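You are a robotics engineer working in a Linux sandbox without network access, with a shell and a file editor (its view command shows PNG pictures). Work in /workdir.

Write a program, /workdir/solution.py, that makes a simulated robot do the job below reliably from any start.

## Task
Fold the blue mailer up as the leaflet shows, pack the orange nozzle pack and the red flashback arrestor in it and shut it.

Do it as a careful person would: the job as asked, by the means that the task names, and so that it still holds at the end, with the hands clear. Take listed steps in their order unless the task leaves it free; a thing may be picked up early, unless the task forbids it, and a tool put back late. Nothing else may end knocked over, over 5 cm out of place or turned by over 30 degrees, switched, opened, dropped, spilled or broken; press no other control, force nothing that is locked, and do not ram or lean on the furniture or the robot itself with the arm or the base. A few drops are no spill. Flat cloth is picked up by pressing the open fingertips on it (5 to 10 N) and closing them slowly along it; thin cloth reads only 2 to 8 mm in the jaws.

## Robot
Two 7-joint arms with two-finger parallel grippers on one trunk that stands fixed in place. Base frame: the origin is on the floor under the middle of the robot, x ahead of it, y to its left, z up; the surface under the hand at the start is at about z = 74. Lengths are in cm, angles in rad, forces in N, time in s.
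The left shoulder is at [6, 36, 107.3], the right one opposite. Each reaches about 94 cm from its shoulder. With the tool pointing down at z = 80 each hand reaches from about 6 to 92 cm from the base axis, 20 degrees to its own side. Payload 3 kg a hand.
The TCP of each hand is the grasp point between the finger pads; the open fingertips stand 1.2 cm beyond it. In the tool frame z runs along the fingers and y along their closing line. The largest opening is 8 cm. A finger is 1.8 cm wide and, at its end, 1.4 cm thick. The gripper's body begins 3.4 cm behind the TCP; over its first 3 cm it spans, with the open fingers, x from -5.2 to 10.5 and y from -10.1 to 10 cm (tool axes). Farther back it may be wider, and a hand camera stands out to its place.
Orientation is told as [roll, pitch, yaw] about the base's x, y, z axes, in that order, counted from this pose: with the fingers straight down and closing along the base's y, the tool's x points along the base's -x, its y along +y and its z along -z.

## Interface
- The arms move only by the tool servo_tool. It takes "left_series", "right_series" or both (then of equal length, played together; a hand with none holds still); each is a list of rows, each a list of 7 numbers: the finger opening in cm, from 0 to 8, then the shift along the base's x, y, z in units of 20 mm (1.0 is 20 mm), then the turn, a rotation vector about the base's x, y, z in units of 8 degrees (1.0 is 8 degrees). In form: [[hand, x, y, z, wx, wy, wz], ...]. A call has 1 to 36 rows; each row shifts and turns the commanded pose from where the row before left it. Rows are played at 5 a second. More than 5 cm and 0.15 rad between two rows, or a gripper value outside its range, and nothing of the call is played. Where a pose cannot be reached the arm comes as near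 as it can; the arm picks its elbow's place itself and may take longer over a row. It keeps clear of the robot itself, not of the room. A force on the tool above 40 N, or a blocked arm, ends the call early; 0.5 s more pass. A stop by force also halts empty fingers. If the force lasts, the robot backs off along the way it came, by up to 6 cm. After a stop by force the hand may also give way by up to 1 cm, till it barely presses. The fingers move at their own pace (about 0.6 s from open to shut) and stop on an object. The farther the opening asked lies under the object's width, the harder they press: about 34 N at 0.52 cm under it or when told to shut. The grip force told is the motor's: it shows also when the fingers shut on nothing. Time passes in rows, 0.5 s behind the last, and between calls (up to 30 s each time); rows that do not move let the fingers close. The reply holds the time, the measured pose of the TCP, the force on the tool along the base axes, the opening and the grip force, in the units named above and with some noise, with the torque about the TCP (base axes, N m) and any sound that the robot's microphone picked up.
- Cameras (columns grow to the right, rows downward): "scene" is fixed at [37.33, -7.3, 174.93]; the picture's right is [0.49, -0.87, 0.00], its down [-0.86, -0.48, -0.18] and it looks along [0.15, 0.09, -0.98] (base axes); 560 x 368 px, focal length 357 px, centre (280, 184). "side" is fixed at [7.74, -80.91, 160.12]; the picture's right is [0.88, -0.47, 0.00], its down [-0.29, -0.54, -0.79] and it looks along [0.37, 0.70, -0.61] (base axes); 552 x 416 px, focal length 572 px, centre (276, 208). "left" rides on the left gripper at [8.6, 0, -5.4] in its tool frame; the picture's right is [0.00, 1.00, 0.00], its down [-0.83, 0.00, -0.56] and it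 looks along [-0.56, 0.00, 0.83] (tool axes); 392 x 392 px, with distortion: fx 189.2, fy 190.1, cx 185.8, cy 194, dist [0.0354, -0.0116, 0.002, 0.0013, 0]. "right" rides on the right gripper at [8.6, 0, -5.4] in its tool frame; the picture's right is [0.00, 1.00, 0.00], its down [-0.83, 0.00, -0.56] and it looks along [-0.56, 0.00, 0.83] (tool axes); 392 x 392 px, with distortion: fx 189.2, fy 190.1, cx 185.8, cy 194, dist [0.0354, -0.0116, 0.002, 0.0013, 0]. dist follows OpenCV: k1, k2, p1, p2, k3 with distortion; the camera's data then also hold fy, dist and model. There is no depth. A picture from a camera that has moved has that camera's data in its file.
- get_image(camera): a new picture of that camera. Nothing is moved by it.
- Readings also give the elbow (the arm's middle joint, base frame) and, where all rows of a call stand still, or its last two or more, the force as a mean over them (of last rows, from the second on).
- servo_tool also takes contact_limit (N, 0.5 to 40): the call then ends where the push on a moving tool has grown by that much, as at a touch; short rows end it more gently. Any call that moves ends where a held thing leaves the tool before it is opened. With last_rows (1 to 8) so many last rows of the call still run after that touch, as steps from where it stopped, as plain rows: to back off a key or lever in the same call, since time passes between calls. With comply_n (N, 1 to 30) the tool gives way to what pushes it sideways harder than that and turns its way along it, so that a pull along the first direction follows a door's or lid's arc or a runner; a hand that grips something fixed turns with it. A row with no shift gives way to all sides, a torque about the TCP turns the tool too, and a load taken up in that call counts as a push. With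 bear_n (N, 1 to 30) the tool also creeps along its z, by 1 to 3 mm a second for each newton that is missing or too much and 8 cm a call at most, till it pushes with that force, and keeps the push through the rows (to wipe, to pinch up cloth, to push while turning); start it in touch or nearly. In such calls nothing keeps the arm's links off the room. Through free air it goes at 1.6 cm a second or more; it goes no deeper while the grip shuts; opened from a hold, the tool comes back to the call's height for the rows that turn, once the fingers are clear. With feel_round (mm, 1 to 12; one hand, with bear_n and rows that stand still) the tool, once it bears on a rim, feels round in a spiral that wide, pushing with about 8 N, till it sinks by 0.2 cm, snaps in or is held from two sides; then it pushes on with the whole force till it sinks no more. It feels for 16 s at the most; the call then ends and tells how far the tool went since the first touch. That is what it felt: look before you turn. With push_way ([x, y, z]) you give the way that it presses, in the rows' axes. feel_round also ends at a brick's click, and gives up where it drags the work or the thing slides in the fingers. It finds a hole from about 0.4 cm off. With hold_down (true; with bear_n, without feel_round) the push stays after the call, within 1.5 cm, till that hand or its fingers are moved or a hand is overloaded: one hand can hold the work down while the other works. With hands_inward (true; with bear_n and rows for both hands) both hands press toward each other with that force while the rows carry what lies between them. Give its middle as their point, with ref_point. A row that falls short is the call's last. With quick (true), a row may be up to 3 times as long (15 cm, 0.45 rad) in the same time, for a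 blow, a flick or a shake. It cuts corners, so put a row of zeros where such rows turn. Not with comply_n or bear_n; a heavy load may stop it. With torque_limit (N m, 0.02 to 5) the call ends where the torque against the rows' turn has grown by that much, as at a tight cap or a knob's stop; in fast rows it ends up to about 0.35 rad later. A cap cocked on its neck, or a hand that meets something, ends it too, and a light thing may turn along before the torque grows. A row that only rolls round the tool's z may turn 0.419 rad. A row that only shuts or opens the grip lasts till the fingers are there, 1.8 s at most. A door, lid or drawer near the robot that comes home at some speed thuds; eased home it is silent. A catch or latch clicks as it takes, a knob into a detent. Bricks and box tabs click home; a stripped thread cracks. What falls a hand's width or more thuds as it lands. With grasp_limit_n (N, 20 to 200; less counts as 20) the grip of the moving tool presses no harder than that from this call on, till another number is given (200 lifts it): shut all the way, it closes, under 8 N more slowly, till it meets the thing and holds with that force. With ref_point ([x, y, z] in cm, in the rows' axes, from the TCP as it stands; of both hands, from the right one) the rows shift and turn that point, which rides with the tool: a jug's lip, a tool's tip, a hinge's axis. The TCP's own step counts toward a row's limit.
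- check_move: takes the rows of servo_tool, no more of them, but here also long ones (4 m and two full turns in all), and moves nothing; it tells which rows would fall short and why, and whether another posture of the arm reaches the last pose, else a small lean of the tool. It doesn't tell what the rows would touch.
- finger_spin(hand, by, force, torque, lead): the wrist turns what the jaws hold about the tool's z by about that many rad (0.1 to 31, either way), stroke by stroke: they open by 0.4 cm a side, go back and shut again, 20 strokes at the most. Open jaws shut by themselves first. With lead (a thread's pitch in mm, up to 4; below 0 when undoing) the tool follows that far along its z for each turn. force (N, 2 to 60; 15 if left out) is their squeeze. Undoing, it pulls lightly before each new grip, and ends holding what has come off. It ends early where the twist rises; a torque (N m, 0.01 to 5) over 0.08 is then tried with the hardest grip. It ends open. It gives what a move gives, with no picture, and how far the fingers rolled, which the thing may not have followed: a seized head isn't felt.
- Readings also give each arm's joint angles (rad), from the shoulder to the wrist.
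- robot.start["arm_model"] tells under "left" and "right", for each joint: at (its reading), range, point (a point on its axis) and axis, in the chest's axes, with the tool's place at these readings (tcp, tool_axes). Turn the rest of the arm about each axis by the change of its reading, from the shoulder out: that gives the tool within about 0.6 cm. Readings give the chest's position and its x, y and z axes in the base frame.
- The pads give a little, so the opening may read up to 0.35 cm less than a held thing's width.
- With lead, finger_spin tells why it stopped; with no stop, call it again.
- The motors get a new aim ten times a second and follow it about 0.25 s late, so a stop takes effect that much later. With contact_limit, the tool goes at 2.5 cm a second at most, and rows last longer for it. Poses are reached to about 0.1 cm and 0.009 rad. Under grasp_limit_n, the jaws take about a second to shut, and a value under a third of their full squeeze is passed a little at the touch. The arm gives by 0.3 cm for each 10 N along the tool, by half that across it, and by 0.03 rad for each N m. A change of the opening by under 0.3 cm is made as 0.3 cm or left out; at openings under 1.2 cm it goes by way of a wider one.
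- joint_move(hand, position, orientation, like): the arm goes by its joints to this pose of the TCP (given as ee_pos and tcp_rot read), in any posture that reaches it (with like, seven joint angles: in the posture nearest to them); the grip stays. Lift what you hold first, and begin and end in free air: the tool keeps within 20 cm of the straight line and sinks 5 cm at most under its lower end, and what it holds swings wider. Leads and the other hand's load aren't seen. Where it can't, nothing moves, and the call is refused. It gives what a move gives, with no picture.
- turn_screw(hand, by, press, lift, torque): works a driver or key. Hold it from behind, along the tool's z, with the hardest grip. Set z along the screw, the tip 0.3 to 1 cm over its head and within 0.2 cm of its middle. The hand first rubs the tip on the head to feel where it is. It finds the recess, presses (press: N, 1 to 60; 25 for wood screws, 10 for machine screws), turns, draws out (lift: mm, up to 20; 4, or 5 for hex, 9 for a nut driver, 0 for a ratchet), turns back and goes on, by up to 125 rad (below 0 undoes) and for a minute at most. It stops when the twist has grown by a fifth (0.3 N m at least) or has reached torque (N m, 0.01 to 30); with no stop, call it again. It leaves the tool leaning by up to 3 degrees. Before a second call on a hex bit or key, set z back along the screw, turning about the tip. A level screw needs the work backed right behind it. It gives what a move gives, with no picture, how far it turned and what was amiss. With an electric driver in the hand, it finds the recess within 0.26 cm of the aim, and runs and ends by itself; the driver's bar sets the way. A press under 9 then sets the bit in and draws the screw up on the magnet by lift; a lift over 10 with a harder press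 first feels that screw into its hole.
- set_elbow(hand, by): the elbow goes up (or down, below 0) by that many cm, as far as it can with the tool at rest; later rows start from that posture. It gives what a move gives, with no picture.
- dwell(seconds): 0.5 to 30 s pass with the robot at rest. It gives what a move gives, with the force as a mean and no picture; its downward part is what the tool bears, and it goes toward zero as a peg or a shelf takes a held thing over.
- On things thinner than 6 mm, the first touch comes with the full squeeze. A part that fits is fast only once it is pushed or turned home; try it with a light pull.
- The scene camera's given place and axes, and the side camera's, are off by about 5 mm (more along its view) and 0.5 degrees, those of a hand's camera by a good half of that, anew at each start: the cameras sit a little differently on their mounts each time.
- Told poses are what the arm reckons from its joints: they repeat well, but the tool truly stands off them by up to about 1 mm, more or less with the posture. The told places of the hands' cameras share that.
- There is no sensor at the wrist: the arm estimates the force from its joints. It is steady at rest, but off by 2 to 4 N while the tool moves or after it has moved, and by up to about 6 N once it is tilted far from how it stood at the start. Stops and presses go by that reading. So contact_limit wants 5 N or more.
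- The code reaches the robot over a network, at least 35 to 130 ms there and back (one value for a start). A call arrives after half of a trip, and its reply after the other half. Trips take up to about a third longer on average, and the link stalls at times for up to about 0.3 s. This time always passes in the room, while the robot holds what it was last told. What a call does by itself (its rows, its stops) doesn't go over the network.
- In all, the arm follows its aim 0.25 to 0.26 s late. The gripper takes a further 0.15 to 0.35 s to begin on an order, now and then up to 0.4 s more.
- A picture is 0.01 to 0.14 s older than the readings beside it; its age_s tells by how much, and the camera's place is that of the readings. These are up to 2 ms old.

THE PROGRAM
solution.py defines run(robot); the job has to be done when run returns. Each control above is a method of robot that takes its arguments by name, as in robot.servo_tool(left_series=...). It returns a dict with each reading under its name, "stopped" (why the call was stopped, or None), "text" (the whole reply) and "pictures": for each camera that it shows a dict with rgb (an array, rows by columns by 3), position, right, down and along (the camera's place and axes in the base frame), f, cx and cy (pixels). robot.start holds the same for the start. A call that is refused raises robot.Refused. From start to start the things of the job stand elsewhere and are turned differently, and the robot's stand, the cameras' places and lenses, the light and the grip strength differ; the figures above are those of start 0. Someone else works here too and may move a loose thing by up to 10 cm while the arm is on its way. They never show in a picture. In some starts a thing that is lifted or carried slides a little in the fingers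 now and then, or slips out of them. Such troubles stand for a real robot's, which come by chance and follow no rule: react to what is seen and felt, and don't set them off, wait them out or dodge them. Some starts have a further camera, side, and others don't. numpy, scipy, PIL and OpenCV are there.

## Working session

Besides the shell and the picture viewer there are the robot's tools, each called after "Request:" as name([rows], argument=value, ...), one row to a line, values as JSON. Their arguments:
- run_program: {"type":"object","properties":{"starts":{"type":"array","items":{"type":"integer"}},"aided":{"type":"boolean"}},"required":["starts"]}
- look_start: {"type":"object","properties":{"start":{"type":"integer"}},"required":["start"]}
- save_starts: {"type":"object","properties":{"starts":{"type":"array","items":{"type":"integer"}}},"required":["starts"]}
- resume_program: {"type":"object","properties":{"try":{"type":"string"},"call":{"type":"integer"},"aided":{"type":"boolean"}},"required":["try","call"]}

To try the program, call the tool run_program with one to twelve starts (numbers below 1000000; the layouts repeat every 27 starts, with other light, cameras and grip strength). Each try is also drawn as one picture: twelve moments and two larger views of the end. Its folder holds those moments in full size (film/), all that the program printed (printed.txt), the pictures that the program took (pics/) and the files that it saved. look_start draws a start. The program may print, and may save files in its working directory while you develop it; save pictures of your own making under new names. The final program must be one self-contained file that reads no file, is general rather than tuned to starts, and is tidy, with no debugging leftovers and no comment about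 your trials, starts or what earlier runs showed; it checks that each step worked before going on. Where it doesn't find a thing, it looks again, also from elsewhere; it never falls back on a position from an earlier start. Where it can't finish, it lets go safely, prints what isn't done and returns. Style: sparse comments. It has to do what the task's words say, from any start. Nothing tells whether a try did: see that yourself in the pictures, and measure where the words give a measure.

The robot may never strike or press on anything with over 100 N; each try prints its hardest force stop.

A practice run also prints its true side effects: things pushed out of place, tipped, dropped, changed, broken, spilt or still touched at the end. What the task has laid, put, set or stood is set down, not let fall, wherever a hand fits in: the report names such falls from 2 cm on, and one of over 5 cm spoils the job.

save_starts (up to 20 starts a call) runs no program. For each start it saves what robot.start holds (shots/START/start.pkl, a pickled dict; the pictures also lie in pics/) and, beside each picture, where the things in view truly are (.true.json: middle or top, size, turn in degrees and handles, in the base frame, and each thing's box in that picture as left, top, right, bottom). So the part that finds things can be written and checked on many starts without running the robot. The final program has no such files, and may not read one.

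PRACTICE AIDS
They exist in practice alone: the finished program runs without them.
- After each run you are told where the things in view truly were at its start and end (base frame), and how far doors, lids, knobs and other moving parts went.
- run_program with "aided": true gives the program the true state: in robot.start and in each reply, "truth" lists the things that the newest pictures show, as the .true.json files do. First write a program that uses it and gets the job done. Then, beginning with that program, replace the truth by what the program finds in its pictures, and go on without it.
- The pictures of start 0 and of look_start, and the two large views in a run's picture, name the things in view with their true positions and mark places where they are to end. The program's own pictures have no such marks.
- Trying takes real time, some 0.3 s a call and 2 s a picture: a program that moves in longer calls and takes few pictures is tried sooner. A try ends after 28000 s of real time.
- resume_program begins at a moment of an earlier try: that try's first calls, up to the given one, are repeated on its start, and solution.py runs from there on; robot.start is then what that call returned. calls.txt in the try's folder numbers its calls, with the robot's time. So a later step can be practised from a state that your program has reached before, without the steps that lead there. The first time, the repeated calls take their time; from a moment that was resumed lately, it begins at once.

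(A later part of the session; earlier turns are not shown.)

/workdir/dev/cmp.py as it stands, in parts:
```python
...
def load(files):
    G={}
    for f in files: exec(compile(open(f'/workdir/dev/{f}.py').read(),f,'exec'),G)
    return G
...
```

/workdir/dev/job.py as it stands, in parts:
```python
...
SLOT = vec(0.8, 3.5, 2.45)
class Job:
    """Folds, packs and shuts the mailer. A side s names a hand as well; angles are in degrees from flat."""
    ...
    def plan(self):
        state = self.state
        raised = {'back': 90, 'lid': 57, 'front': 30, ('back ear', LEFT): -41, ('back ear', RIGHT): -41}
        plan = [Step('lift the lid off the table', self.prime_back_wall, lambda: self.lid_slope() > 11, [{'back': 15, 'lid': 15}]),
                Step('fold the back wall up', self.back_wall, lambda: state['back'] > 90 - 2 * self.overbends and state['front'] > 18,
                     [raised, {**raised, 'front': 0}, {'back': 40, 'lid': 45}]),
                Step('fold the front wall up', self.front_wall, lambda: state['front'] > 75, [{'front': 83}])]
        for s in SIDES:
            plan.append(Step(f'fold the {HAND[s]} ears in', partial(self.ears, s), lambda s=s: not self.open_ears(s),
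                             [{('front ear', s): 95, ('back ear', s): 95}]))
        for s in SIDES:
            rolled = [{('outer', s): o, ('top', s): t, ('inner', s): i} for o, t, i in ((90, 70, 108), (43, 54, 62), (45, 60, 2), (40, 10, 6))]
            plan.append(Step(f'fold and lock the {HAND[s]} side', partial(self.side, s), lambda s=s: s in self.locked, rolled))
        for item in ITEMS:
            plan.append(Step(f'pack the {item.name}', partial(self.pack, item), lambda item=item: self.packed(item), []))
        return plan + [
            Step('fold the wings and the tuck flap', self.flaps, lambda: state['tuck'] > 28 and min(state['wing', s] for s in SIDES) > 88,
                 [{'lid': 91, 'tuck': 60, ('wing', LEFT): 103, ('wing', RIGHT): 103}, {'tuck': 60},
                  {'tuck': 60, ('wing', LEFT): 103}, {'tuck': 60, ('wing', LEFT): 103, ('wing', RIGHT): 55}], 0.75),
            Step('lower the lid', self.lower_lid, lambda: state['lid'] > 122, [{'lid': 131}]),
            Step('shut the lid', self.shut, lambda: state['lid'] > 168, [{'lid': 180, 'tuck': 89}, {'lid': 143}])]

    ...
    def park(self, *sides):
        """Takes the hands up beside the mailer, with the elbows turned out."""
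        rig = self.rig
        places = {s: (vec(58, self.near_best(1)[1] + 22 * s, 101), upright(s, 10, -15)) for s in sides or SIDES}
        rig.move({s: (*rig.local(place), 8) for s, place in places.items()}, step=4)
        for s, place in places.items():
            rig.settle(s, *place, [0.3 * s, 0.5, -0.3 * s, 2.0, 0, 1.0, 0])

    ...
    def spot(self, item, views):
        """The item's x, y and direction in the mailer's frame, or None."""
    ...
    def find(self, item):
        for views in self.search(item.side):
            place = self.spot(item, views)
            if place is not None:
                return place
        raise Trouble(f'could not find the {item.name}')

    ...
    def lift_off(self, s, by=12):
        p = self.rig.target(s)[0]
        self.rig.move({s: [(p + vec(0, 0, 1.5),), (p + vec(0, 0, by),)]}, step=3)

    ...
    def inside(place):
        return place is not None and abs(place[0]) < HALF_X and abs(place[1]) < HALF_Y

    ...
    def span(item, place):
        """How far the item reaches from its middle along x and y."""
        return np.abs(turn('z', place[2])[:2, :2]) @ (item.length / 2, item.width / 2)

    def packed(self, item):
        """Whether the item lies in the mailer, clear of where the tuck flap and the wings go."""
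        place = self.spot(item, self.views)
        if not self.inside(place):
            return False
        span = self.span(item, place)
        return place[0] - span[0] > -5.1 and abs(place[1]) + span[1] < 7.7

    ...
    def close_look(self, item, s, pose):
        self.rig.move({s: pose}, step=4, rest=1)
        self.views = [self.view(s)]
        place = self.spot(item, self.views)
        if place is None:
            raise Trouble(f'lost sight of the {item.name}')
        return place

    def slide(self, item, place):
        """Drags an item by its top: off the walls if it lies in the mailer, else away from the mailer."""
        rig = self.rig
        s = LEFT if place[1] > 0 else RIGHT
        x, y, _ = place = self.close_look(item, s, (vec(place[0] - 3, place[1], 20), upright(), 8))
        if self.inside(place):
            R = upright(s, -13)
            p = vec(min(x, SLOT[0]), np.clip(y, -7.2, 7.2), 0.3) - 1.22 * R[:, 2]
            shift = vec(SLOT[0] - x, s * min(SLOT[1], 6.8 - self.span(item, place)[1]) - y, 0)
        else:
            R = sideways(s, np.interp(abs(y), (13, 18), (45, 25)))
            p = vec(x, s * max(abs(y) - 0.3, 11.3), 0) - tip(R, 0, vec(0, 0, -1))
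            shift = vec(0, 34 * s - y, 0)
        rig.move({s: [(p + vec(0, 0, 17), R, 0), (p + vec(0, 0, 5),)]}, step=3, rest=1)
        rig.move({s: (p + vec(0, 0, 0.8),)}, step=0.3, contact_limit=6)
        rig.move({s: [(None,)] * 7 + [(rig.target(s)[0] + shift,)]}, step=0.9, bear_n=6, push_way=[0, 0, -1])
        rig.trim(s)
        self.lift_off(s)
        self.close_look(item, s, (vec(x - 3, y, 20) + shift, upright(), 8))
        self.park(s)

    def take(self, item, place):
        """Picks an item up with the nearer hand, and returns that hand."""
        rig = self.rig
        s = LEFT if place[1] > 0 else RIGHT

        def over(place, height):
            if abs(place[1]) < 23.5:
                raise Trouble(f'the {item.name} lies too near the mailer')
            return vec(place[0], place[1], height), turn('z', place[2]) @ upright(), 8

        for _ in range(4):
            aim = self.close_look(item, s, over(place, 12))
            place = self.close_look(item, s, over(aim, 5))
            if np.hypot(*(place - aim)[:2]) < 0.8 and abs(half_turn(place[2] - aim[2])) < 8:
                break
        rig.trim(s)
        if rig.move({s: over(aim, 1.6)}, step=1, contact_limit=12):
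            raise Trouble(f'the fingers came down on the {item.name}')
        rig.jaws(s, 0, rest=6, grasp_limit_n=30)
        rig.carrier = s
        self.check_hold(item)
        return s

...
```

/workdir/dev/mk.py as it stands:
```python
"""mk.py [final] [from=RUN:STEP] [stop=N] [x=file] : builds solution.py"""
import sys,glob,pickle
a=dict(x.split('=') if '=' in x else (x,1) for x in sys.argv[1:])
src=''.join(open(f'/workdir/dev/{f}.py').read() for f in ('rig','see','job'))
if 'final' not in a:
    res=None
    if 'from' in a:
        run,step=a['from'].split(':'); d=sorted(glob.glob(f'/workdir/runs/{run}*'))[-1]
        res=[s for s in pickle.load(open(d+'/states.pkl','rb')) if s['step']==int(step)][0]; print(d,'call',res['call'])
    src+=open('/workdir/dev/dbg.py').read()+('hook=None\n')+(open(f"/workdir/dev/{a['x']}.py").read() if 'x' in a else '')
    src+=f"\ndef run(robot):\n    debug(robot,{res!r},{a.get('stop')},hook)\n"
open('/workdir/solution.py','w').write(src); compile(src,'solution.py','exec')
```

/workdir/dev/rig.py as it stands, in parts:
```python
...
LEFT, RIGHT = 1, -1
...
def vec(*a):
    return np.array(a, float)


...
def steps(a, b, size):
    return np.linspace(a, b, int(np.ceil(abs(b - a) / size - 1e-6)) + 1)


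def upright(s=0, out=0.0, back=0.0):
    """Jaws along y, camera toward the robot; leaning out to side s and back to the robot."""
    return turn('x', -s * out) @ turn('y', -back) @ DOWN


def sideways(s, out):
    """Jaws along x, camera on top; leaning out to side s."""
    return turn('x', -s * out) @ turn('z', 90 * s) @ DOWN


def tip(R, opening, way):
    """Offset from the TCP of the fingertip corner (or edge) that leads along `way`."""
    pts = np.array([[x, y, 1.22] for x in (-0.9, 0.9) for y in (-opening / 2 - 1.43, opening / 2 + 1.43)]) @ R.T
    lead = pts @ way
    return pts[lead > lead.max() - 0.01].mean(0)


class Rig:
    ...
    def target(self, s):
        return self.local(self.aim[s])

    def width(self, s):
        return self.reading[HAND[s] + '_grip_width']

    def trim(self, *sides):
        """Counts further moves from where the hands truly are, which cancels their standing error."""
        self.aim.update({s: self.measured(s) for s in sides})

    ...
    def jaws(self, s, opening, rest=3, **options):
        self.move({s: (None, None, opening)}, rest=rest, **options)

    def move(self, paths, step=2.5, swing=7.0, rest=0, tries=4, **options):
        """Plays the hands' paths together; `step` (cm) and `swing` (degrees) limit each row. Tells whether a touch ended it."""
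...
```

Request:
resume_program(try="061_start156", call=197, aided=true)

```text
start 156: the program ran to its end; ended at 518 s after 43 calls; force stops 0; side effects: none; picture: runs/068_start156/film.png
truly, at the start (base frame, cm): blue mailer middle [52.5, -2.0, 74.1], turned -90.0 degrees; orange nozzle pack middle [62.0, 35.9, 74.9], turned -88.0 degrees; blue mailer inside top [52.9, -2.0, 74.3], turned -90.0 degrees; red flashback arrestor middle [62.1, -32.7, 75.0], turned -21.0 degrees; blue mailer right back ear middle [61.7, -14.2, 74.1], turned to 0.0 degrees (shut 90.0, open 0.0); blue mailer right inner wall middle [52.5, -21.9, 74.1], turned to 0.0 degrees (shut 90.0, open 0.0); blue mailer right wall top middle [52.5, -18.5, 74.1], turned to 0.0 degrees (shut 90.0, open 0.0); blue mailer right outer wall middle [52.5, -15.0, 74.1], turned to 0.0 degrees (shut 90.0, open 0.0); blue mailer right lid wing middle [71.0, -13.0, 74.1], turned to 0.0 degrees (shut 90.0, open 0.0); blue mailer back wall middle [61.8, -2.0, 74.1], turned to -0.0 degrees (shut 90.0, open 0.0); blue mailer right front ear middle [43.3, -14.2, 74.1], turned to -0.0 degrees (shut 90.0, open 0.0); blue mailer left inner wall middle [52.5, 17.9, 74.1], turned to 0.0 degrees (shut 90.0, open 0.0); blue mailer lid middle [70.9, -2.0, 74.1], turned to -0.0 degrees (shut 90.0, open 0.0); blue mailer left wall top middle [52.5, 14.5, 74.1], turned to 0.0 degrees (shut 90.0, open 0.0); blue mailer left back ear middle [61.7, 10.2, 74.1], turned to 0.0 degrees (shut 90.0, open 0.0); blue mailer left outer wall middle [52.5, 11.0, 74.1], turned to 0.0 degrees (shut 90.0, open 0.0)
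truly, at the end (base frame, cm): blue mailer middle [53.4, -1.8, 74.1], turned -86.0 degrees; orange nozzle pack middle [53.8, 2.8, 75.2], turned -175.0 degrees; blue mailer inside top [53.8, -1.8, 74.3], turned -86.0 degrees; red flashback arrestor middle [62.2, -35.5, 75.0], turned -22.0 degrees; blue mailer left lid wing middle [62.6, 9.9, 85.3], turned to -1.1 degrees (shut 90.0, open 0.0); blue mailer left wall top middle [52.8, 7.7, 80.5], turned to 88.2 degrees (shut 90.0, open 0.0); blue mailer right wall top middle [54.1, -11.3, 80.5], turned to 88.5 degrees (shut 90.0, open 0.0); blue mailer right lid wing middle [64.1, -12.1, 85.3], turned to -0.0 degrees (shut 90.0, open 0.0); blue mailer left outer wall middle [52.8, 8.0, 77.3], turned to 89.6 degrees (shut 90.0, open 0.0); blue mailer left inner wall middle [52.8, 7.3, 77.4], turned to 91.2 degrees (shut 90.0, open 0.0); blue mailer right outer wall middle [54.1, -11.6, 77.3], turned to 89.6 degrees (shut 90.0, open 0.0); blue mailer right inner wall middle [54.1, -10.9, 77.4], turned to 90.9 degrees (shut 90.0, open 0.0); blue mailer tuck flap middle [68.6, -0.7, 92.2], turned to -0.0 degrees (shut 90.0, open 0.0); blue mailer lid middle [63.3, -1.1, 85.2], turned to -36.5 degrees (shut 90.0, open 0.0); blue mailer front wall middle [47.3, -2.2, 77.3], turned to 89.8 degrees (shut 90.0, open 0.0); blue mailer back wall middle [59.6, -1.4, 77.3], turned to 89.3 degrees (shut 90.0, open 0.0)
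truly, parts that move: blue mailer right back ear turns from 90 (shut) to 0 (open) degrees: 0 at the start, 0 to 0 on the way, 0 at the end; blue mailer right inner wall turns from 90 (shut) to 0 (open) degrees: 0 at the start, 0 to 90.9 on the way, 90.9 at the end; blue mailer right wall top turns from 90 (shut) to 0 (open) degrees: 0 at the start, 0 to 88.5 on the way, 88.5 at the end; blue mailer right outer wall turns from 90 (shut) to 0 (open) degrees: 0 at the start, 0 to 89.6 on the way, 89.6 at the end; blue mailer right lid wing turns from 90 (shut) to 0 (open) degrees: 0 at the start, 0 to 0 on the way, -0 at the end; blue mailer back wall turns from 90 (shut) to 0 (open) degrees: -0 at the start, -0 to 89.3 on the way, 89.3 at the end; blue mailer right front ear turns from 90 (shut) to 0 (open) degrees: -0 at the start, -0 to -0 on the way, -0 at the end; blue mailer left inner wall turns from 90 (shut) to 0 (open) degrees: 0 at the start, 0 to 91.2 on the way, 91.2 at the end
```

```bash
cd /workdir; d=$(ls -d runs/*_start156 | tail -1); echo $d; awk '/PUSH/{p=1} p' $d/marks.txt | cut -c1-150 | head -40
```

```text
runs/068_start156
PUSH nozzle pack
[19] - NOTE stopped in row 6 (left hand): the force on the tool changed by as much as was asked; the commanded pose now lies on the row's line
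[21] - NOTE stopped in row 5 (left hand): the force on the tool changed by as much as was asked; the commanded pose now lies on the row's line @53.5,-
   look:591 share 0.85 n2 0.4s x+0.12 y-0.01 yaw+0.24 Lid53(53)
   close nozzle pack [1.15 5.09 0.73] true [0.65 4.97] 1
[33] slide:995 NOTE stopped in row 11 (left hand): the force on the tool changed by as much as was asked; the commanded pose now lies on the row's lin
[35] slide:996 ora[0.4 4.6 1.1] y-175 t0
   close nozzle pack [1.1  4.63 1.22] true [0.52 4.48] 1
   look:591 share 0.85 n2 0.4s x+0.19 y+0.02 yaw+0.27 Lid53(53)
   packed nozzle pack [  0.42   4.67 -10.39]
== end call 43 clock 518 real 47 F=90 B=89 Lid=-36 T=-0 lFe=90 lO=90 lT=88 lI=91 lW=-1 rO=90 rT=88 rI=91 rW=-0
```

```bash
cd /workdir; python3 - <<'E'
import pickle,numpy as np
np.set_printoptions(precision=2,suppress=True)
for run,a,b in(('068',31,37),('067',102,107)):
  L=pickle.load(open(f'/workdir/runs/{run}_start156/log.pkl','rb'))
  for l in L:
    if a<=l['n']<=b:
        R,c=l['floor']
        t=l['truth'].get('orange nozzle pack')
        print(l['n'],l['tag'],'hand',l['pose']['left'][0],'box',c,'pack',t and t['centre'],l['F']['left'])
E
```

```text
32 slide:994 hand [54.15  3.2  80.53] box [53.5 -1.7 74.1] pack [53.9, 3.3, 75.2] [-1.9, -1.0, -0.2]
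33 slide:995 hand [54.19  3.22 77.72] box [53.5 -1.7 74.1] pack [53.9, 3.3, 75.2] [-2.6, -0.6, 2.2]
34 slide:995 hand [54.18  3.21 77.72] box [53.5 -1.7 74.1] pack [53.9, 3.3, 75.2] [-2.7, -0.6, 2.1]
35 slide:996 hand [53.85  1.62 77.67] box [53.4 -1.8 74.1] pack [53.8, 2.8, 75.2] [-1.4, 1.8, 4.8]
36 lift_off:644 hand [53.89  1.69 89.56] box [53.4 -1.8 74.1] pack [53.8, 2.8, 75.2] [-1.4, 1.1, -1.3]
37 close_look:974 hand [51.22  1.68 93.86] box [53.4 -1.8 74.1] pack [53.8, 2.8, 75.2] [-0.9, -1.5, 0.0]
102 lift_off:644 hand [54.38  3.3  86.48] box [53.4 -0.3 74.1] pack [54.3, 3.5, 75.2] [-2.1, -0.2, 1.5]
103 - hand [54.14  3.33 80.5 ] box [53.4 -0.3 74.1] pack [54.3, 3.5, 75.2] [-1.2, 0.3, 1.2]
104 - hand [54.15  3.27 77.72] box [53.4 -0.3 74.1] pack [54.3, 3.5, 75.2] [-2.3, -0.2, 1.8]
105 - hand [54.15  3.27 77.72] box [53.4 -0.3 74.1] pack [54.3, 3.5, 75.2] [-2.5, -0.4, 2.1]
106 - hand [54.02  6.4  77.71] box [53.6  0.4 74.1] pack [54.5, 4.2, 75.2] [-4.5, 0.9, 6.0]
107 - hand [54.06  6.32 77.73] box [53.6  0.3 74.1] pack [54.7, 3.7, 75.2] [-4.1, 1.0, 2.4]
```

```bash
cd /workdir; cat > dev/x5.py <<'E'
def hook(job):
    def pack(self,item):
        rig=self.rig; s=self.take(item,self.find(item)); y=(8.85-item.width/2)*s
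        rig.move({s:[(rig.target(s)[0]+vec(0,0,9.4),),(vec(-0.5,23*s,12),upright())]},step=2)
        rig.move({s:[(vec(-0.3,y,11),),(vec(-0.3,y,8.1),)]},step=2,rest=2)
        rig.jaws(s,rig.width(s)+1,rest=4,grasp_limit_n=200); rig.carrier=None; self.lift_off(s)
    Job.pack=pack
    Job.packed=lambda self,item:self.inside(self.spot(item,self.views))
E
python3 dev/mk.py from=061_start156:7 x=x5
```

```text
/workdir/runs/061_start156 call 197
```

Request:
resume_program(try="061_start156", call=197, aided=true)

```text
start 156: the program ran to its end; ended at 712 s after 122 calls; force stops 0; side effects: nozzle pack was dropped, not set down; arrestor was dropped, not set down; orange nozzle pack was let fall 6 cm into its place; red flashback arrestor was let fall 6 cm into its place; picture: runs/069_start156/film.png
truly, at the start (base frame, cm): blue mailer middle [52.5, -2.0, 74.1], turned -90.0 degrees; orange nozzle pack middle [62.0, 35.9, 74.9], turned -88.0 degrees; blue mailer inside top [52.9, -2.0, 74.3], turned -90.0 degrees; red flashback arrestor middle [62.1, -32.7, 75.0], turned -21.0 degrees; blue mailer right back ear middle [61.7, -14.2, 74.1], turned to 0.0 degrees (shut 90.0, open 0.0); blue mailer right inner wall middle [52.5, -21.9, 74.1], turned to 0.0 degrees (shut 90.0, open 0.0); blue mailer right wall top middle [52.5, -18.5, 74.1], turned to 0.0 degrees (shut 90.0, open 0.0); blue mailer right outer wall middle [52.5, -15.0, 74.1], turned to 0.0 degrees (shut 90.0, open 0.0); blue mailer right lid wing middle [71.0, -13.0, 74.1], turned to 0.0 degrees (shut 90.0, open 0.0); blue mailer back wall middle [61.8, -2.0, 74.1], turned to -0.0 degrees (shut 90.0, open 0.0); blue mailer right front ear middle [43.3, -14.2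, 74.1], turned to -0.0 degrees (shut 90.0, open 0.0); blue mailer left inner wall middle [52.5, 17.9, 74.1], turned to 0.0 degrees (shut 90.0, open 0.0); blue mailer lid middle [70.9, -2.0, 74.1], turned to -0.0 degrees (shut 90.0, open 0.0); blue mailer left wall top middle [52.5, 14.5, 74.1], turned to 0.0 degrees (shut 90.0, open 0.0); blue mailer left back ear middle [61.7, 10.2, 74.1], turned to 0.0 degrees (shut 90.0, open 0.0); blue mailer left outer wall middle [52.5, 11.0, 74.1], turned to 0.0 degrees (shut 90.0, open 0.0)
truly, at the end (base frame, cm): blue mailer middle [53.7, -2.1, 74.1], turned -86.0 degrees; orange nozzle pack middle [52.2, 4.3, 75.2], turned -174.0 degrees; red flashback arrestor middle [53.5, -9.8, 75.3], turned 3.0 degrees; blue mailer left wall top middle [53.1, 7.4, 80.5], turned to 87.8 degrees (shut 90.0, open 0.0); blue mailer right wall top middle [54.3, -11.6, 80.5], turned to 88.2 degrees (shut 90.0, open 0.0); blue mailer left lid wing middle [52.9, 6.0, 79.3], turned to 104.0 degrees (shut 90.0, open 0.0); blue mailer right lid wing middle [54.0, -10.2, 79.3], turned to 104.3 degrees (shut 90.0, open 0.0); blue mailer left outer wall middle [53.1, 7.8, 77.3], turned to 89.6 degrees (shut 90.0, open 0.0); blue mailer right outer wall middle [54.3, -11.9, 77.3], turned to 89.6 degrees (shut 90.0, open 0.0); blue mailer left inner wall middle [53.1, 7.1, 77.4], turned to 91.6 degrees (shut 90.0, open 0.0); blue mailer lid middle [53.9, -2.0, 81.5], turned to 79.6 degrees (shut 90.0, open 0.0); blue mailer tuck flap middle [48.0, -2.4, 79.7], turned to 97.9 degrees (shut 90.0, open 0.0); blue mailer front wall middle [47.5, -2.5, 77.3], turned to 89.6 degrees (shut 90.0, open 0.0); blue mailer back wall middle [59.8, -1.7, 77.3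], turned to 90.3 degrees (shut 90.0, open 0.0)
truly, parts that move: blue mailer right back ear turns from 90 (shut) to 0 (open) degrees: 0 at the start, 0 to 0 on the way, 0 at the end; blue mailer right inner wall turns from 90 (shut) to 0 (open) degrees: 0 at the start, 0 to 91.2 on the way, 91.2 at the end; blue mailer right wall top turns from 90 (shut) to 0 (open) degrees: 0 at the start, 0 to 88.4 on the way, 88.2 at the end; blue mailer right outer wall turns from 90 (shut) to 0 (open) degrees: 0 at the start, 0 to 89.6 on the way, 89.6 at the end; blue mailer right lid wing turns from 90 (shut) to 0 (open) degrees: 0 at the start, -0.3 to 172 on the way, 104.3 at the end; blue mailer back wall turns from 90 (shut) to 0 (open) degrees: -0 at the start, -0 to 91.2 on the way, 90.3 at the end; blue mailer right front ear turns from 90 (shut) to 0 (open) degrees: -0 at the start, -0 to -0 on the way, -0 at the end; blue mailer left inner wall turns from 90 (shut) to 0 (open) degrees: 0 at the start, 0 to 91.6 on the way, 91.6 at the end
```

```bash
cd /workdir; d=$(ls -d runs/*_start156 | tail -1); echo $d; grep -E "ora\[|red\[|TROUBLE|==|shut|look" $d/marks.txt | cut -c1-170 | tail -32
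```

```text
runs/069_start156
[0] start F=90 B=89 Lid=-36 lO=90 lT=88 lI=91 rO=90 rT=88 rI=91 @53.4,-2.3,-0.1 y4 ora[ 8.6 38.2  0.8] y-88 t0 red[  8.8 -33.2   0.9] y-22 t0
== 7 pack the nozzle pack call 2 clock 456 real 1
TROUBLE - stopped in row 4 (left hand): the held thing left the tool; the commanded pose is now the measured one
   look:591 share 0.85 n2 0.4s x+0.15 y-0.01 yaw+0.16 Lid53(53)
[32] - ora[-2.1 22.8 11.3] y-175 t0
[33] - ora[-0.7  6.6  7.4] y-176 t0
[34] - ora[-0.8  6.6  1.1] y-176 t0
   look:591 share 0.83 n2 0.4s x+0.14 y-0.01 yaw+0.13 Lid53(53)
== 8 pack the flashback arrestor call 38 clock 512 real 36
[48] - red[  1.3 -23.   11.3] y4 t0
[49] - red[ 0.5 -7.8  7.4] y4 t0
[50] - red[ 0.5 -7.8  1.2] y4 t0
   look:591 share 0.84 n2 0.4s x+0.15 y+0.01 yaw+0.09 Lid53(53)
== 9 fold the wings and the tuck flap call 54 clock 536 real 52
[78] squeeze_wing:1118 g1.35/0.27 lW=157 ora[-1.3  6.4  1.1] y-175 t0
[91] free_wing:1127 lW=104 red[-0.2 -7.8  1.1] y2 t0
[92] free_wing:1127 rW=103 @53.5,-2.0,-0.1 y4 ora[-1.5  6.3  1.1] y-174 t0
   look:591 share 0.70 n2 1.7s x+0.12 y-0.08 yaw-0.11 Lid92(90) T55(60)
== 10 lower the lid call 95 clock 647 real 197
   look:591 share 0.74 n2 0.7s x+0.15 y-0.04 yaw+0.11 Lid132(131) T55(60) lW107(103) rW106(103)
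== 11 shut the lid call 106 clock 676 real 217
[113] shut:1200 Lid=60 T=68
[114] shut:1201 Lid=57 T=108 @53.8,-2.1,-0.1 y4
[115] shut:1202 Lid=71
[116] shut:1203 T=102
[117] shut:1204 Lid=80 T=98
   look:591 share 0.71 n2 1.0s x+0.00 y-0.00 yaw+0.28 Lid170(170) T85(98) lW107(104)
== end call 122 clock 712 real 243 F=90 B=90 Lid=80 T=98 lO=90 lT=88 lI=92 lW=104 rO=90 rT=88 rI=91 rW=104
```

```bash
cd /workdir; sed -n 246,256p runs/069_start156/calls.txt | cut -c1-120; for d in runs/060* runs/061*; do grep -E "^   look" $d/marks.txt | tail -1 | cut -c1-120; done
python3 - <<'E'
p='/workdir/dev/job.py'; s=open(p).read()
s=s.replace("place[0] - span[0] > -5.1","place[0] - span[0] > -4.5").replace("step=0.9, bear_n=6,","step=0.9, bear_n=12,")
open(p,'w').write(s)
E
python3 dev/mk.py from=061_start156:7 stop=9
```

```text
246 530.9 s servo_tool
247 532.8 s servo_tool
248 534.4 s servo_tool
249 536.1 s servo_tool
250 536.2 s get_image
251 536.2 s get_image
252 538.0 s servo_tool
253 538.7 s joint_move
254 539.6 s joint_move
255 543.4 s servo_tool
256 544.8 s servo_tool
   look:586 share 0.77 n2 2.2s x+0.05 y+0.00 yaw+0.87 Lid54(54) rBe61(90) rFe85(90) rT12(89) rI6(91)
   look:586 share 0.70 n2 0.8s x-0.06 y-0.04 yaw+0.23 Lid174(180) T84(90) lW109(103) rW107(103)
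   look:586 share 0.71 n2 1.1s x+0.00 y+0.04 yaw+0.14 Lid174(181) T93(89) lW106(103) rW107(103)
   look:586 share 0.68 n2 1.2s x+0.15 y+0.07 yaw+0.23 Lid182(181) T145(90) lW158(103) rW156(103)
   look:586 share 0.69 n2 1.0s x+0.06 y-0.05 yaw+0.25 Lid180(181) lW108(103)
   look:586 share 0.71 n2 1.3s x+0.14 y-0.06 yaw-0.12 Lid180(182) lW109(103) rW107(103)
   look:586 share 0.73 n2 1.1s x+0.15 y-0.08 yaw-0.06 Lid174(180)
   look:586 share 0.70 n2 0.9s x+0.05 y+0.06 yaw+0.02 Lid180(181) lW108(103)
   look:587 share 0.60 n2 0.9s x+0.05 y-0.14 yaw-0.44 Lid180(182) lW111(103)
   look:587 share 0.63 n2 1.0s x+0.13 y+0.03 yaw-0.30 Lid174(182) T84(88)
   look:587 share 0.80 n2 1.0s x+0.07 y-0.08 yaw-0.13 Lid174(181) T86(89) lW108(103)
   look:587 share 0.68 n2 1.0s x+0.03 y-0.00 yaw-0.24 Lid180(181) lW109(103) rW107(103)
   look:587 share 0.66 n4 2.2s x-0.13 y+0.00 yaw-0.00 Lid174(182) lW108(103) rW106(103)
   look:587 share 0.72 n2 1.0s x+0.03 y-0.05 yaw-0.42 Lid180(181) lW108(103)
   look:587 share 0.67 n2 0.9s x-0.34 y+0.05 yaw-0.06 Lid174(181) lW108(103) rW107(103)
   look:587 share 0.75 n2 0.9s x+0.06 y-0.02 yaw-0.35 Lid180(182) lW108(103)
/workdir/runs/061_start156 call 197
```

Request:
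resume_program(try="069_start156", call=251, aided=true)

```text
start 156: the program ran to its end; ended at 666 s after 80 calls; force stops 0; side effects: arrestor was dropped, not set down; red flashback arrestor was let fall 6 cm into its place; picture: runs/070_start156/film.png
truly, at the start (base frame, cm): blue mailer middle [52.5, -2.0, 74.1], turned -90.0 degrees; orange nozzle pack middle [62.0, 35.9, 74.9], turned -88.0 degrees; blue mailer inside top [52.9, -2.0, 74.3], turned -90.0 degrees; red flashback arrestor middle [62.1, -32.7, 75.0], turned -21.0 degrees; blue mailer right back ear middle [61.7, -14.2, 74.1], turned to 0.0 degrees (shut 90.0, open 0.0); blue mailer right inner wall middle [52.5, -21.9, 74.1], turned to 0.0 degrees (shut 90.0, open 0.0); blue mailer right wall top middle [52.5, -18.5, 74.1], turned to 0.0 degrees (shut 90.0, open 0.0); blue mailer right outer wall middle [52.5, -15.0, 74.1], turned to 0.0 degrees (shut 90.0, open 0.0); blue mailer right lid wing middle [71.0, -13.0, 74.1], turned to 0.0 degrees (shut 90.0, open 0.0); blue mailer back wall middle [61.8, -2.0, 74.1], turned to -0.0 degrees (shut 90.0, open 0.0); blue mailer right front ear middle [43.3, -14.2, 74.1], turned to -0.0 degrees (shut 90.0, open 0.0); blue mailer left inner wall middle [52.5, 17.9, 74.1], turned to 0.0 degrees (shut 90.0, open 0.0); blue mailer lid middle [70.9, -2.0, 74.1], turned to -0.0 degrees (shut 90.0, open 0.0); blue mailer left wall top middle [52.5, 14.5, 74.1], turned to 0.0 degrees (shut 90.0, open 0.0); blue mailer left back ear middle [61.7, 10.2, 74.1], turned to 0.0 degrees (shut 90.0, open 0.0); blue mailer left outer wall middle [52.5, 11.0, 74.1], turned to 0.0 degrees (shut 90.0, open 0.0)
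truly, at the end (base frame, cm): blue mailer middle [53.4, -2.3, 74.1], turned -86.0 degrees; orange nozzle pack middle [54.0, 1.6, 75.2], turned -175.0 degrees; blue mailer inside top [53.8, -2.3, 74.3], turned -86.0 degrees; red flashback arrestor middle [54.4, -7.3, 75.3], turned 4.0 degrees; blue mailer left lid wing middle [62.6, 9.4, 85.3], turned to -1.1 degrees (shut 90.0, open 0.0); blue mailer left wall top middle [52.8, 7.2, 80.5], turned to 88.2 degrees (shut 90.0, open 0.0); blue mailer right wall top middle [54.0, -11.8, 80.5], turned to 88.4 degrees (shut 90.0, open 0.0); blue mailer right lid wing middle [64.0, -12.6, 85.3], turned to -0.0 degrees (shut 90.0, open 0.0); blue mailer left outer wall middle [52.7, 7.5, 77.3], turned to 89.6 degrees (shut 90.0, open 0.0); blue mailer left inner wall middle [52.8, 6.8, 77.4], turned to 91.2 degrees (shut 90.0, open 0.0); blue mailer right outer wall middle [54.1, -12.1, 77.3], turned to 89.6 degrees (shut 90.0, open 0.0); blue mailer right inner wall middle [54.0, -11.4, 77.4], turned to 90.9 degrees (shut 90.0, open 0.0); blue mailer tuck flap middle [68.5, -1.3, 92.2], turned to -0.0 degrees (shut 90.0, open 0.0); blue mailer lid middle [63.2, -1.6, 85.2], turned to -36.5 degrees (shut 90.0, open 0.0); blue mailer front wall middle [47.2, -2.7, 77.3], turned to 89.7 degrees (shut 90.0, open 0.0); blue mailer back wall middle [59.6, -1.9, 77.3], turned to 89.2 degrees (shut 90.0, open 0.0)
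truly, parts that move: blue mailer right back ear turns from 90 (shut) to 0 (open) degrees: 0 at the start, 0 to 0 on the way, 0 at the end; blue mailer right inner wall turns from 90 (shut) to 0 (open) degrees: 0 at the start, 0 to 90.9 on the way, 90.9 at the end; blue mailer right wall top turns from 90 (shut) to 0 (open) degrees: 0 at the start, 0 to 88.4 on the way, 88.4 at the end; blue mailer right outer wall turns from 90 (shut) to 0 (open) degrees: 0 at the start, 0 to 89.6 on the way, 89.6 at the end; blue mailer right lid wing turns from 90 (shut) to 0 (open) degrees: 0 at the start, 0 to 0 on the way, -0 at the end; blue mailer back wall turns from 90 (shut) to 0 (open) degrees: -0 at the start, -0 to 89.2 on the way, 89.2 at the end; blue mailer right front ear turns from 90 (shut) to 0 (open) degrees: -0 at the start, -0 to -0 on the way, -0 at the end; blue mailer left inner wall turns from 90 (shut) to 0 (open) degrees: 0 at the start, 0 to 91.2 on the way, 91.2 at the end
```

```bash
cd /workdir; d=$(ls -d runs/*_start156 | tail -1); echo $d; grep -vE "look:|packed" $d/marks.txt | cut -c1-170 | head -40
```

```text
runs/070_start156
[0] start F=90 B=89 Lid=-36 lO=90 lT=88 lI=91 rO=90 rT=88 rI=91 @53.4,-2.3,-0.1 y4 ora[-3.4 21.   0.8] y177 t0 red[ 0.5 -7.8  1.2] y4 t0
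== 7 pack the nozzle pack call 2 clock 541 real 1
   close nozzle pack [-2.02 21.28 -6.73] true [-2.03 21.21] -7
[9] slide:995 NOTE stopped in row 13 (left hand): the force on the tool changed by as much as was asked; the commanded pose now lies on the row's lin
[11] slide:996 ora[-4.3 33.6  0.8] y177 t0
   close nozzle pack [-1.98 33.93 -7.43] true [-2.02 33.84] -7
   close nozzle pack [-1.94 33.9  -6.99] true [-2.02 33.84] -7
   close nozzle pack [-1.94 33.93 -6.85] true [-2.02 33.84] -7
[21] take:1018 g7.99/7.99
[22] take:1020 g4.16/7.99
[23] pack:1058 ora[-2.1 22.8 11.3] y-176 t0
[24] pack:1061 NOTE heard: thud stopped in row 6 (left hand): the held thing left the tool; the commanded pose is now the measured one ora[-1.  15.6  0.8] y-177 t0
TROUBLE pack:1061 stopped in row 6 (left hand): the held thing left the tool; the commanded pose is now the measured one
   close nozzle pack [ 0.03 15.7  -1.09] true [-0.01 15.66] -1
[41] slide:995 NOTE stopped in row 12 (left hand): the force on the tool changed by as much as was asked; the commanded pose now lies on the row's lin
[43] slide:996 ora[-2.2 33.7  0.8] y-177 t0
   close nozzle pack [ 0.16 33.95 -1.17] true [ 0.1  33.89] -1
   close nozzle pack [ 0.13 33.9  -1.13] true [ 0.1  33.89] -1
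   close nozzle pack [ 0.17 33.89 -0.92] true [ 0.1  33.89] -1
[53] take:1018 g7.99/7.99
[54] take:1020 g4.16/7.99
[55] pack:1058 ora[-2.1 22.9 11.2] y-176 t1
[56] pack:1061 ora[0.6 3.6 9.2] y-176 t13
[57] view:548 lFe=90
   has_moved:599 share 0.54 n1 0.2s x+0.01 y-0.00 yaw-0.00 
[58] set_down:1032 ora[0.6 3.7 1.7] y-176 t13
[59] set_down:1035 ora[0.6 3.9 1.1] y-175 t0
== 8 pack the flashback arrestor call 63 clock 644 real 81
   close flashback arrestor [ 0.08 -7.8  -1.55] true [-0.17 -7.83] -0
[70] slide:995 NOTE stopped in row 12 (right hand): the force on the tool changed by as much as was asked; the commanded pose now lies on the row's li
[72] slide:996 red[ 1.  -5.   1.2] y4 t118
   close flashback arrestor [ 0.67 -5.19  0.49] true [ 0.52 -5.08] -0
== end call 80 clock 666 real 104 F=90 B=89 Lid=-36 T=-0 lFe=90 lO=90 lT=88 lI=91 lW=-1 rO=90 rT=88 rI=91 rW=-0
```

```bash
cd /workdir; cat > dev/x5.py <<'E'
def hook(job):
    pack0=Job.pack; had=set()
    def pack(self,item):
        if item.name in had: return pack0(self,item)
        rig=self.rig; s=self.take(item,self.find(item)); y=(8.9-item.width/2)*s
        rig.move({s:[(rig.target(s)[0]+vec(0,0,9.4),),(vec(-0.5,23*s,12),upright())]},step=2)
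        rig.move({s:[(vec(-0.6,y,11),),(vec(-0.6,y,8.1),)]},step=2,rest=2); had.add(item.name)
        rig.jaws(s,rig.width(s)+1,rest=4,grasp_limit_n=200); rig.carrier=None; self.lift_off(s)
    Job.pack=pack
E
python3 dev/mk.py from=061_start155:7 x=x5 stop=9
```

```text
/workdir/runs/061_start155 call 199
```

Request:
resume_program(try="061_start155", call=199, aided=true)

```text
start 155: the program ran to its end; ended at 825 s after 262 calls; force stops 3, the hardest at 40 N; side effects: nozzle pack was dropped, not set down; arrestor was dropped, not set down; orange nozzle pack was let fall 6 cm into its place; red flashback arrestor was let fall 6 cm into its place; picture: runs/071_start155/film.png
truly, at the start (base frame, cm): blue mailer middle [57.5, 8.0, 74.1], turned -90.0 degrees; orange nozzle pack middle [64.6, 45.7, 74.9], turned 86.0 degrees; blue mailer inside top [57.9, 8.0, 74.3], turned -90.0 degrees; red flashback arrestor middle [67.4, -21.1, 75.0], turned 42.0 degrees; blue mailer right inner wall middle [57.5, -11.9, 74.1], turned to 0.0 degrees (shut 90.0, open 0.0); blue mailer right wall top middle [57.5, -8.5, 74.1], turned to 0.0 degrees (shut 90.0, open 0.0); blue mailer right outer wall middle [57.5, -5.0, 74.1], turned to 0.0 degrees (shut 90.0, open 0.0); blue mailer right back ear middle [66.7, -4.2, 74.1], turned to 0.0 degrees (shut 90.0, open 0.0); blue mailer right front ear middle [48.3, -4.2, 74.1], turned to -0.0 degrees (shut 90.0, open 0.0); blue mailer left inner wall middle [57.5, 27.9, 74.1], turned to 0.0 degrees (shut 90.0, open 0.0); blue mailer left front ear middle [48.3, 20.3, 74.1], turned to -0.0 degrees (shut 90.0, open 0.0); blue mailer right lid wing middle [76.0, -3.0, 74.1], turned to 0.0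 degrees (shut 90.0, open 0.0); blue mailer left wall top middle [57.5, 24.5, 74.1], turned to 0.0 degrees (shut 90.0, open 0.0); blue mailer left outer wall middle [57.5, 21.0, 74.1], turned to 0.0 degrees (shut 90.0, open 0.0); blue mailer back wall middle [66.8, 8.0, 74.1], turned to -0.0 degrees (shut 90.0, open 0.0); blue mailer left back ear middle [66.7, 20.3, 74.1], turned to 0.0 degrees (shut 90.0, open 0.0)
truly, at the end (base frame, cm): blue mailer middle [56.8, -0.9, 74.1], turned -90.0 degrees; orange nozzle pack middle [56.7, 3.5, 75.2], turned -2.0 degrees; blue mailer inside top [57.2, -0.9, 74.3], turned -90.0 degrees; red flashback arrestor middle [58.0, -4.8, 75.3], turned 0.0 degrees; blue mailer right lid wing middle [66.5, -11.9, 85.5], turned to -0.0 degrees (shut 90.0, open 0.0); blue mailer left lid wing middle [66.4, 10.1, 85.5], turned to -0.4 degrees (shut 90.0, open 0.0); blue mailer right wall top middle [56.8, -10.4, 80.5], turned to 88.6 degrees (shut 90.0, open 0.0); blue mailer left wall top middle [56.8, 8.6, 80.5], turned to 88.3 degrees (shut 90.0, open 0.0); blue mailer right front ear middle [53.4, -10.4, 77.2], turned to 89.5 degrees (shut 90.0, open 0.0); blue mailer left front ear middle [53.4, 8.6, 77.2], turned to 89.5 degrees (shut 90.0, open 0.0); blue mailer right outer wall middle [56.8, -10.8, 77.3], turned to 89.6 degrees (shut 90.0, open 0.0); blue mailer left outer wall middle [56.8, 8.9, 77.3], turned to 89.6 degrees (shut 90.0, open 0.0); blue mailer right inner wall middle [56.8, -10.1, 77.4], turned to 90.7 degrees (shut 90.0, open 0.0); blue mailer left inner wall middle [56.8, 8.2, 77.4], turned to 91.1 degrees (shut 90.0, open 0.0); blue mailer right back ear middle [60.2, -10.4, 77.2], turned to 89.5 degrees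 (shut 90.0, open 0.0); blue mailer left back ear middle [60.2, 8.6, 77.2], turned to 89.5 degrees (shut 90.0, open 0.0)
truly, parts that move: blue mailer right inner wall turns from 90 (shut) to 0 (open) degrees: 0 at the start, 0 to 107 on the way, 90.7 at the end; blue mailer right wall top turns from 90 (shut) to 0 (open) degrees: 0 at the start, -0.5 to 98.9 on the way, 88.6 at the end; blue mailer right outer wall turns from 90 (shut) to 0 (open) degrees: 0 at the start, 0 to 90.5 on the way, 89.6 at the end; blue mailer right back ear turns from 90 (shut) to 0 (open) degrees: 0 at the start, -71.5 to 170.4 on the way, 89.5 at the end; blue mailer right front ear turns from 90 (shut) to 0 (open) degrees: -0 at the start, -12.9 to 166.1 on the way, 89.5 at the end; blue mailer left inner wall turns from 90 (shut) to 0 (open) degrees: 0 at the start, 0 to 103 on the way, 91.1 at the end; blue mailer left front ear turns from 90 (shut) to 0 (open) degrees: -0 at the start, -12.9 to 166.3 on the way, 89.5 at the end; blue mailer right lid wing turns from 90 (shut) to 0 (open) degrees: 0 at the start, 0 to 0 on the way, -0 at the end
```

```bash
cd /workdir; d=$(ls -d runs/*_start155 | tail -1); echo $d; grep -vE "look:|take:|changed by as" $d/marks.txt | cut -c1-170 | head -50
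```

```text
runs/071_start155
[0] start lFe=90 lBe=90 lO=90 lT=88 lI=91 rFe=90 rBe=90 rO=90 rT=89 rI=91 @57.8,8.0,-0.1 y1 ora[ 6.8 37.7  0.8] y86 t0 red[  9.8 -33.5   0.9] y42 t0
== 7 pack the nozzle pack call 2 clock 455 real 1
   close nozzle pack [ 7.26 37.63 85.53] true [ 7.19 37.58] 85
   close nozzle pack [ 7.07 37.75 85.57] true [ 7.19 37.58] 85
[12] - F=90 B=89 ora[-0.8 22.9 11.3] y1 t0
[13] - ora[-0.7  6.8  7.4] y0 t0
[14] - ora[-0.7  6.7  1.1] y1 t0
   close nozzle pack [-0.26  6.76  0.63] true [-0.62  6.68] 0
[27] slide:996 @58.9,4.9,-0.1 y1 ora[-0.7  6.8  1.1] y1 t0
   close nozzle pack [1.03 3.73 0.85] true [0.45 3.66] 0
[39] pinch_front:671 g7.96/4.48
   has_moved:599 share 0.61 n1 0.2s x-0.06 y-0.07 yaw+0.00 
[41] pinch_front:675 g7.96/2.48
[42] pinch:660 g7.96/0.28
[43] square_up:695 @56.4,4.8,-0.1 y0 ora[-0.6  6.8  1.1] y0 t0
   close nozzle pack [-0.18  6.72  0.64] true [-0.63  6.67] 0
[57] slide:996 NOTE stopped in row 9 (left hand): the force on the tool passed its limit at 40 N (the readings are from after the stop); the commanded @56.6,4.3,-0.1 y0 o
TROUBLE slide:996 stopped in row 9 (left hand): the force on the tool passed its limit at 40 N (the readings are from after the stop); the commanded pose is now the measu
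[59] retreat:706 @56.6,4.6,-0.1 y-1 ora[-0.4  5.5  1.1] y-1 t0
   close nozzle pack [-0.08  5.43  1.63] true [-0.56  5.34] 0
[76] slide:996 @57.4,3.1,-0.1 y-1 ora[-0.4  5.4  1.1] y-1 t0
   close nozzle pack [0.8  3.9  0.94] true [0.37 3.76] 0
[88] pinch_front:671 g4.48/8.00
   has_moved:599 share 0.64 n1 0.2s x-0.04 y+0.18 yaw-0.12 
[90] pinch_front:675 g2.48/8.00
[91] pinch:660 g0.28/8.00
[92] square_up:695 @56.4,3.0,0.0 y0 ora[-0.5  5.4  1. ] y-1 t0
   close nozzle pack [-0.03  5.46  0.68] true [-0.49  5.29] -0
[106] slide:996 @57.2,1.3,-0.1 y0 ora[-0.5  5.5  1.1] y-1 t0
   close nozzle pack [0.86 3.77 1.01] true [0.33 3.7 ] -0
[118] pinch_front:671 g4.44/8.00
   has_moved:599 share 0.63 n1 0.2s x+0.04 y+0.22 yaw-0.76 
[120] pinch_front:675 g2.44/8.00
[121] pinch:660 g0.28/8.00
[122] square_up:695 @56.4,1.3,0.0 y0 ora[-0.5  5.5  1. ] y0 t0
   close nozzle pack [-0.08  5.46  0.95] true [-0.5   5.41] 1
[139] slide:996 @57.3,-0.5,-0.1 y0 ora[-0.5  5.5  1.1] y0 t0
   close nozzle pack [0.94 3.67 1.58] true [0.42 3.62] 1
[151] pinch_front:671 g4.44/8.00
   has_moved:599 share 0.66 n1 0.2s x-0.05 y+0.15 yaw-0.72 
[153] pinch_front:675 g2.44/8.00
[154] pinch:660 g0.28/8.00 @57.0,-0.6,-0.1 y-1
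[155] square_up:695 @56.2,-0.4,0.0 y-1 ora[-0.4  5.5  1. ] y0 t0
   close nozzle pack [-0.09  5.51  1.55] true [-0.54  5.44] 1
[169] slide:996 @57.2,-2.3,-0.1 y-1 ora[-0.5  5.5  1.1] y0 t0
   close nozzle pack [0.95 3.69 1.44] true [0.39 3.56] 1
[181] pinch_front:671 g4.48/8.00
   has_moved:599 share 0.75 n1 0.2s x-0.01 y+0.22 yaw-0.08 
[183] pinch_front:675 g2.48/8.00
[184] pinch:660 g0.28/8.00 @56.9,-2.3,0.0 y-1
```

```bash
cd /workdir; python3 - <<'E'
p='dev/job.py'; s=open(p).read()
a=s.index("    def slide(self, item, place):"); b=s.index("    def take(self, item, place):")
s=s[:a]+'''    def slide(self, item, place):
        """Drags an item by its top: off the side wall if it lies in the mailer, else away from the mailer."""
        rig = self.rig
        s = LEFT if place[1] > 0 else RIGHT
        x, y, _ = place = self.close_look(item, s, (vec(place[0] - 3, place[1], 20), upright(), 8))
        spread = 0
        if self.inside(place):
            R, shift = upright(s, -13), vec(SLOT[0] - x, s * SLOT[1] - y, 0)
            if item.width > 3:
                # A flat item would take the mailer along, so the outer finger has to stay at the wall.
                spread, shift = abs(shift[1]) + 0.6, shift / 2
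            p = vec(min(x, SLOT[0]), s * min(abs(y) + item.width / 2 - 1, 7.2), 0.3) - 1.22 * R[:, 2]
        else:
            R, shift = sideways(s, np.interp(abs(y), (13, 18), (45, 25))), vec(0, 34 * s - y, 0)
            p = vec(x, s * max(abs(y) - 0.3, 11.3), 0) - tip(R, 0, vec(0, 0, -1))
        rig.move({s: [(p + vec(0, 0, 17), R, 0), (p + vec(0, 0, 5),)]}, step=3, rest=1)
        rig.move({s: (p + vec(0, 0, 0.8),)}, step=0.3, contact_limit=6)
        p = rig.target(s)[0]
        drag = [(p + f * shift, R, f * spread) for f in [0] * 7 + list(steps(0.125, 1, 0.125))]
        rig.move({s: drag}, step=1, rest=2, bear_n=10, push_way=[0, 0, -1])
        rig.trim(s)
        self.lift_off(s)
        self.close_look(item, s, (vec(x - 3, y, 20) + shift, upright(), 8))
        self.park(s)

'''+s[b:]
s=s.replace("lambda: state['lid'] > 168","lambda: state['lid'] > 171.5")
open(p,'w').write(s)
E
python3 dev/mk.py from=061_start155:7 x=x5 stop=9
```

```text
/workdir/runs/061_start155 call 199
```

Request:
resume_program(try="061_start155", call=199, aided=true)

```text
start 155: the program ran to its end; ended at 602 s after 101 calls; force stops 0; side effects: nozzle pack was dropped, not set down; orange nozzle pack was let fall 6 cm into its place; red flashback arrestor was let fall 4 cm into its place; picture: runs/072_start155/film.png
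truly, at the start (base frame, cm): blue mailer middle [57.5, 8.0, 74.1], turned -90.0 degrees; orange nozzle pack middle [64.6, 45.7, 74.9], turned 86.0 degrees; blue mailer inside top [57.9, 8.0, 74.3], turned -90.0 degrees; red flashback arrestor middle [67.4, -21.1, 75.0], turned 42.0 degrees; blue mailer right inner wall middle [57.5, -11.9, 74.1], turned to 0.0 degrees (shut 90.0, open 0.0); blue mailer right wall top middle [57.5, -8.5, 74.1], turned to 0.0 degrees (shut 90.0, open 0.0); blue mailer right outer wall middle [57.5, -5.0, 74.1], turned to 0.0 degrees (shut 90.0, open 0.0); blue mailer right back ear middle [66.7, -4.2, 74.1], turned to 0.0 degrees (shut 90.0, open 0.0); blue mailer right front ear middle [48.3, -4.2, 74.1], turned to -0.0 degrees (shut 90.0, open 0.0); blue mailer left inner wall middle [57.5, 27.9, 74.1], turned to 0.0 degrees (shut 90.0, open 0.0); blue mailer left front ear middle [48.3, 20.3, 74.1], turned to -0.0 degrees (shut 90.0, open 0.0); blue mailer right lid wing middle [76.0, -3.0, 74.1], turned to 0.0 degrees (shut 90.0, open 0.0); blue mailer left wall top middle [57.5, 24.5, 74.1], turned to 0.0 degrees (shut 90.0, open 0.0); blue mailer left outer wall middle [57.5, 21.0, 74.1], turned to 0.0 degrees (shut 90.0, open 0.0); blue mailer back wall middle [66.8, 8.0, 74.1], turned to -0.0 degrees (shut 90.0, open 0.0); blue mailer left back ear middle [66.7, 20.3, 74.1], turned to 0.0 degrees (shut 90.0, open 0.0)
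truly, at the end (base frame, cm): blue mailer middle [56.5, 7.9, 74.1], turned -90.0 degrees; orange nozzle pack middle [56.3, 11.1, 75.2], turned 0.0 degrees; blue mailer inside top [56.9, 7.9, 74.3], turned -90.0 degrees; red flashback arrestor middle [57.4, 3.0, 75.3], turned -1.0 degrees; blue mailer right lid wing middle [66.2, -3.1, 85.4], turned to -0.0 degrees (shut 90.0, open 0.0); blue mailer left lid wing middle [66.2, 19.0, 85.4], turned to -0.4 degrees (shut 90.0, open 0.0); blue mailer right wall top middle [56.5, -1.6, 80.5], turned to 88.7 degrees (shut 90.0, open 0.0); blue mailer left wall top middle [56.5, 17.4, 80.5], turned to 88.3 degrees (shut 90.0, open 0.0); blue mailer right outer wall middle [56.5, -1.9, 77.3], turned to 89.6 degrees (shut 90.0, open 0.0); blue mailer left outer wall middle [56.5, 17.8, 77.3], turned to 89.6 degrees (shut 90.0, open 0.0); blue mailer right inner wall middle [56.5, -1.2, 77.4], turned to 90.6 degrees (shut 90.0, open 0.0); blue mailer left inner wall middle [56.5, 17.0, 77.4], turned to 91.1 degrees (shut 90.0, open 0.0); blue mailer tuck flap middle [71.1, 7.9, 92.6], turned to -0.0 degrees (shut 90.0, open 0.0); blue mailer lid middle [66.1, 7.9, 85.4], turned to -34.2 degrees (shut 90.0, open 0.0); blue mailer front wall middle [50.3, 7.9, 77.3], turned to 89.8 degrees (shut 90.0, open 0.0); blue mailer back wall middle [62.7, 7.9, 77.3], turned to 89.4 degrees (shut 90.0, open 0.0)
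truly, parts that move: blue mailer right inner wall turns from 90 (shut) to 0 (open) degrees: 0 at the start, 0 to 90.6 on the way, 90.6 at the end; blue mailer right wall top turns from 90 (shut) to 0 (open) degrees: 0 at the start, 0 to 88.7 on the way, 88.7 at the end; blue mailer right outer wall turns from 90 (shut) to 0 (open) degrees: 0 at the start, 0 to 89.6 on the way, 89.6 at the end; blue mailer right back ear turns from 90 (shut) to 0 (open) degrees: 0 at the start, 0 to 89.8 on the way, 89.5 at the end; blue mailer right front ear turns from 90 (shut) to 0 (open) degrees: -0 at the start, -0 to 89.9 on the way, 89.5 at the end; blue mailer left inner wall turns from 90 (shut) to 0 (open) degrees: 0 at the start, 0 to 91.1 on the way, 91.1 at the end; blue mailer left front ear turns from 90 (shut) to 0 (open) degrees: -0 at the start, -0 to 89.5 on the way, 89.5 at the end; blue mailer right lid wing turns from 90 (shut) to 0 (open) degrees: 0 at the start, 0 to 0 on the way, -0 at the end
```

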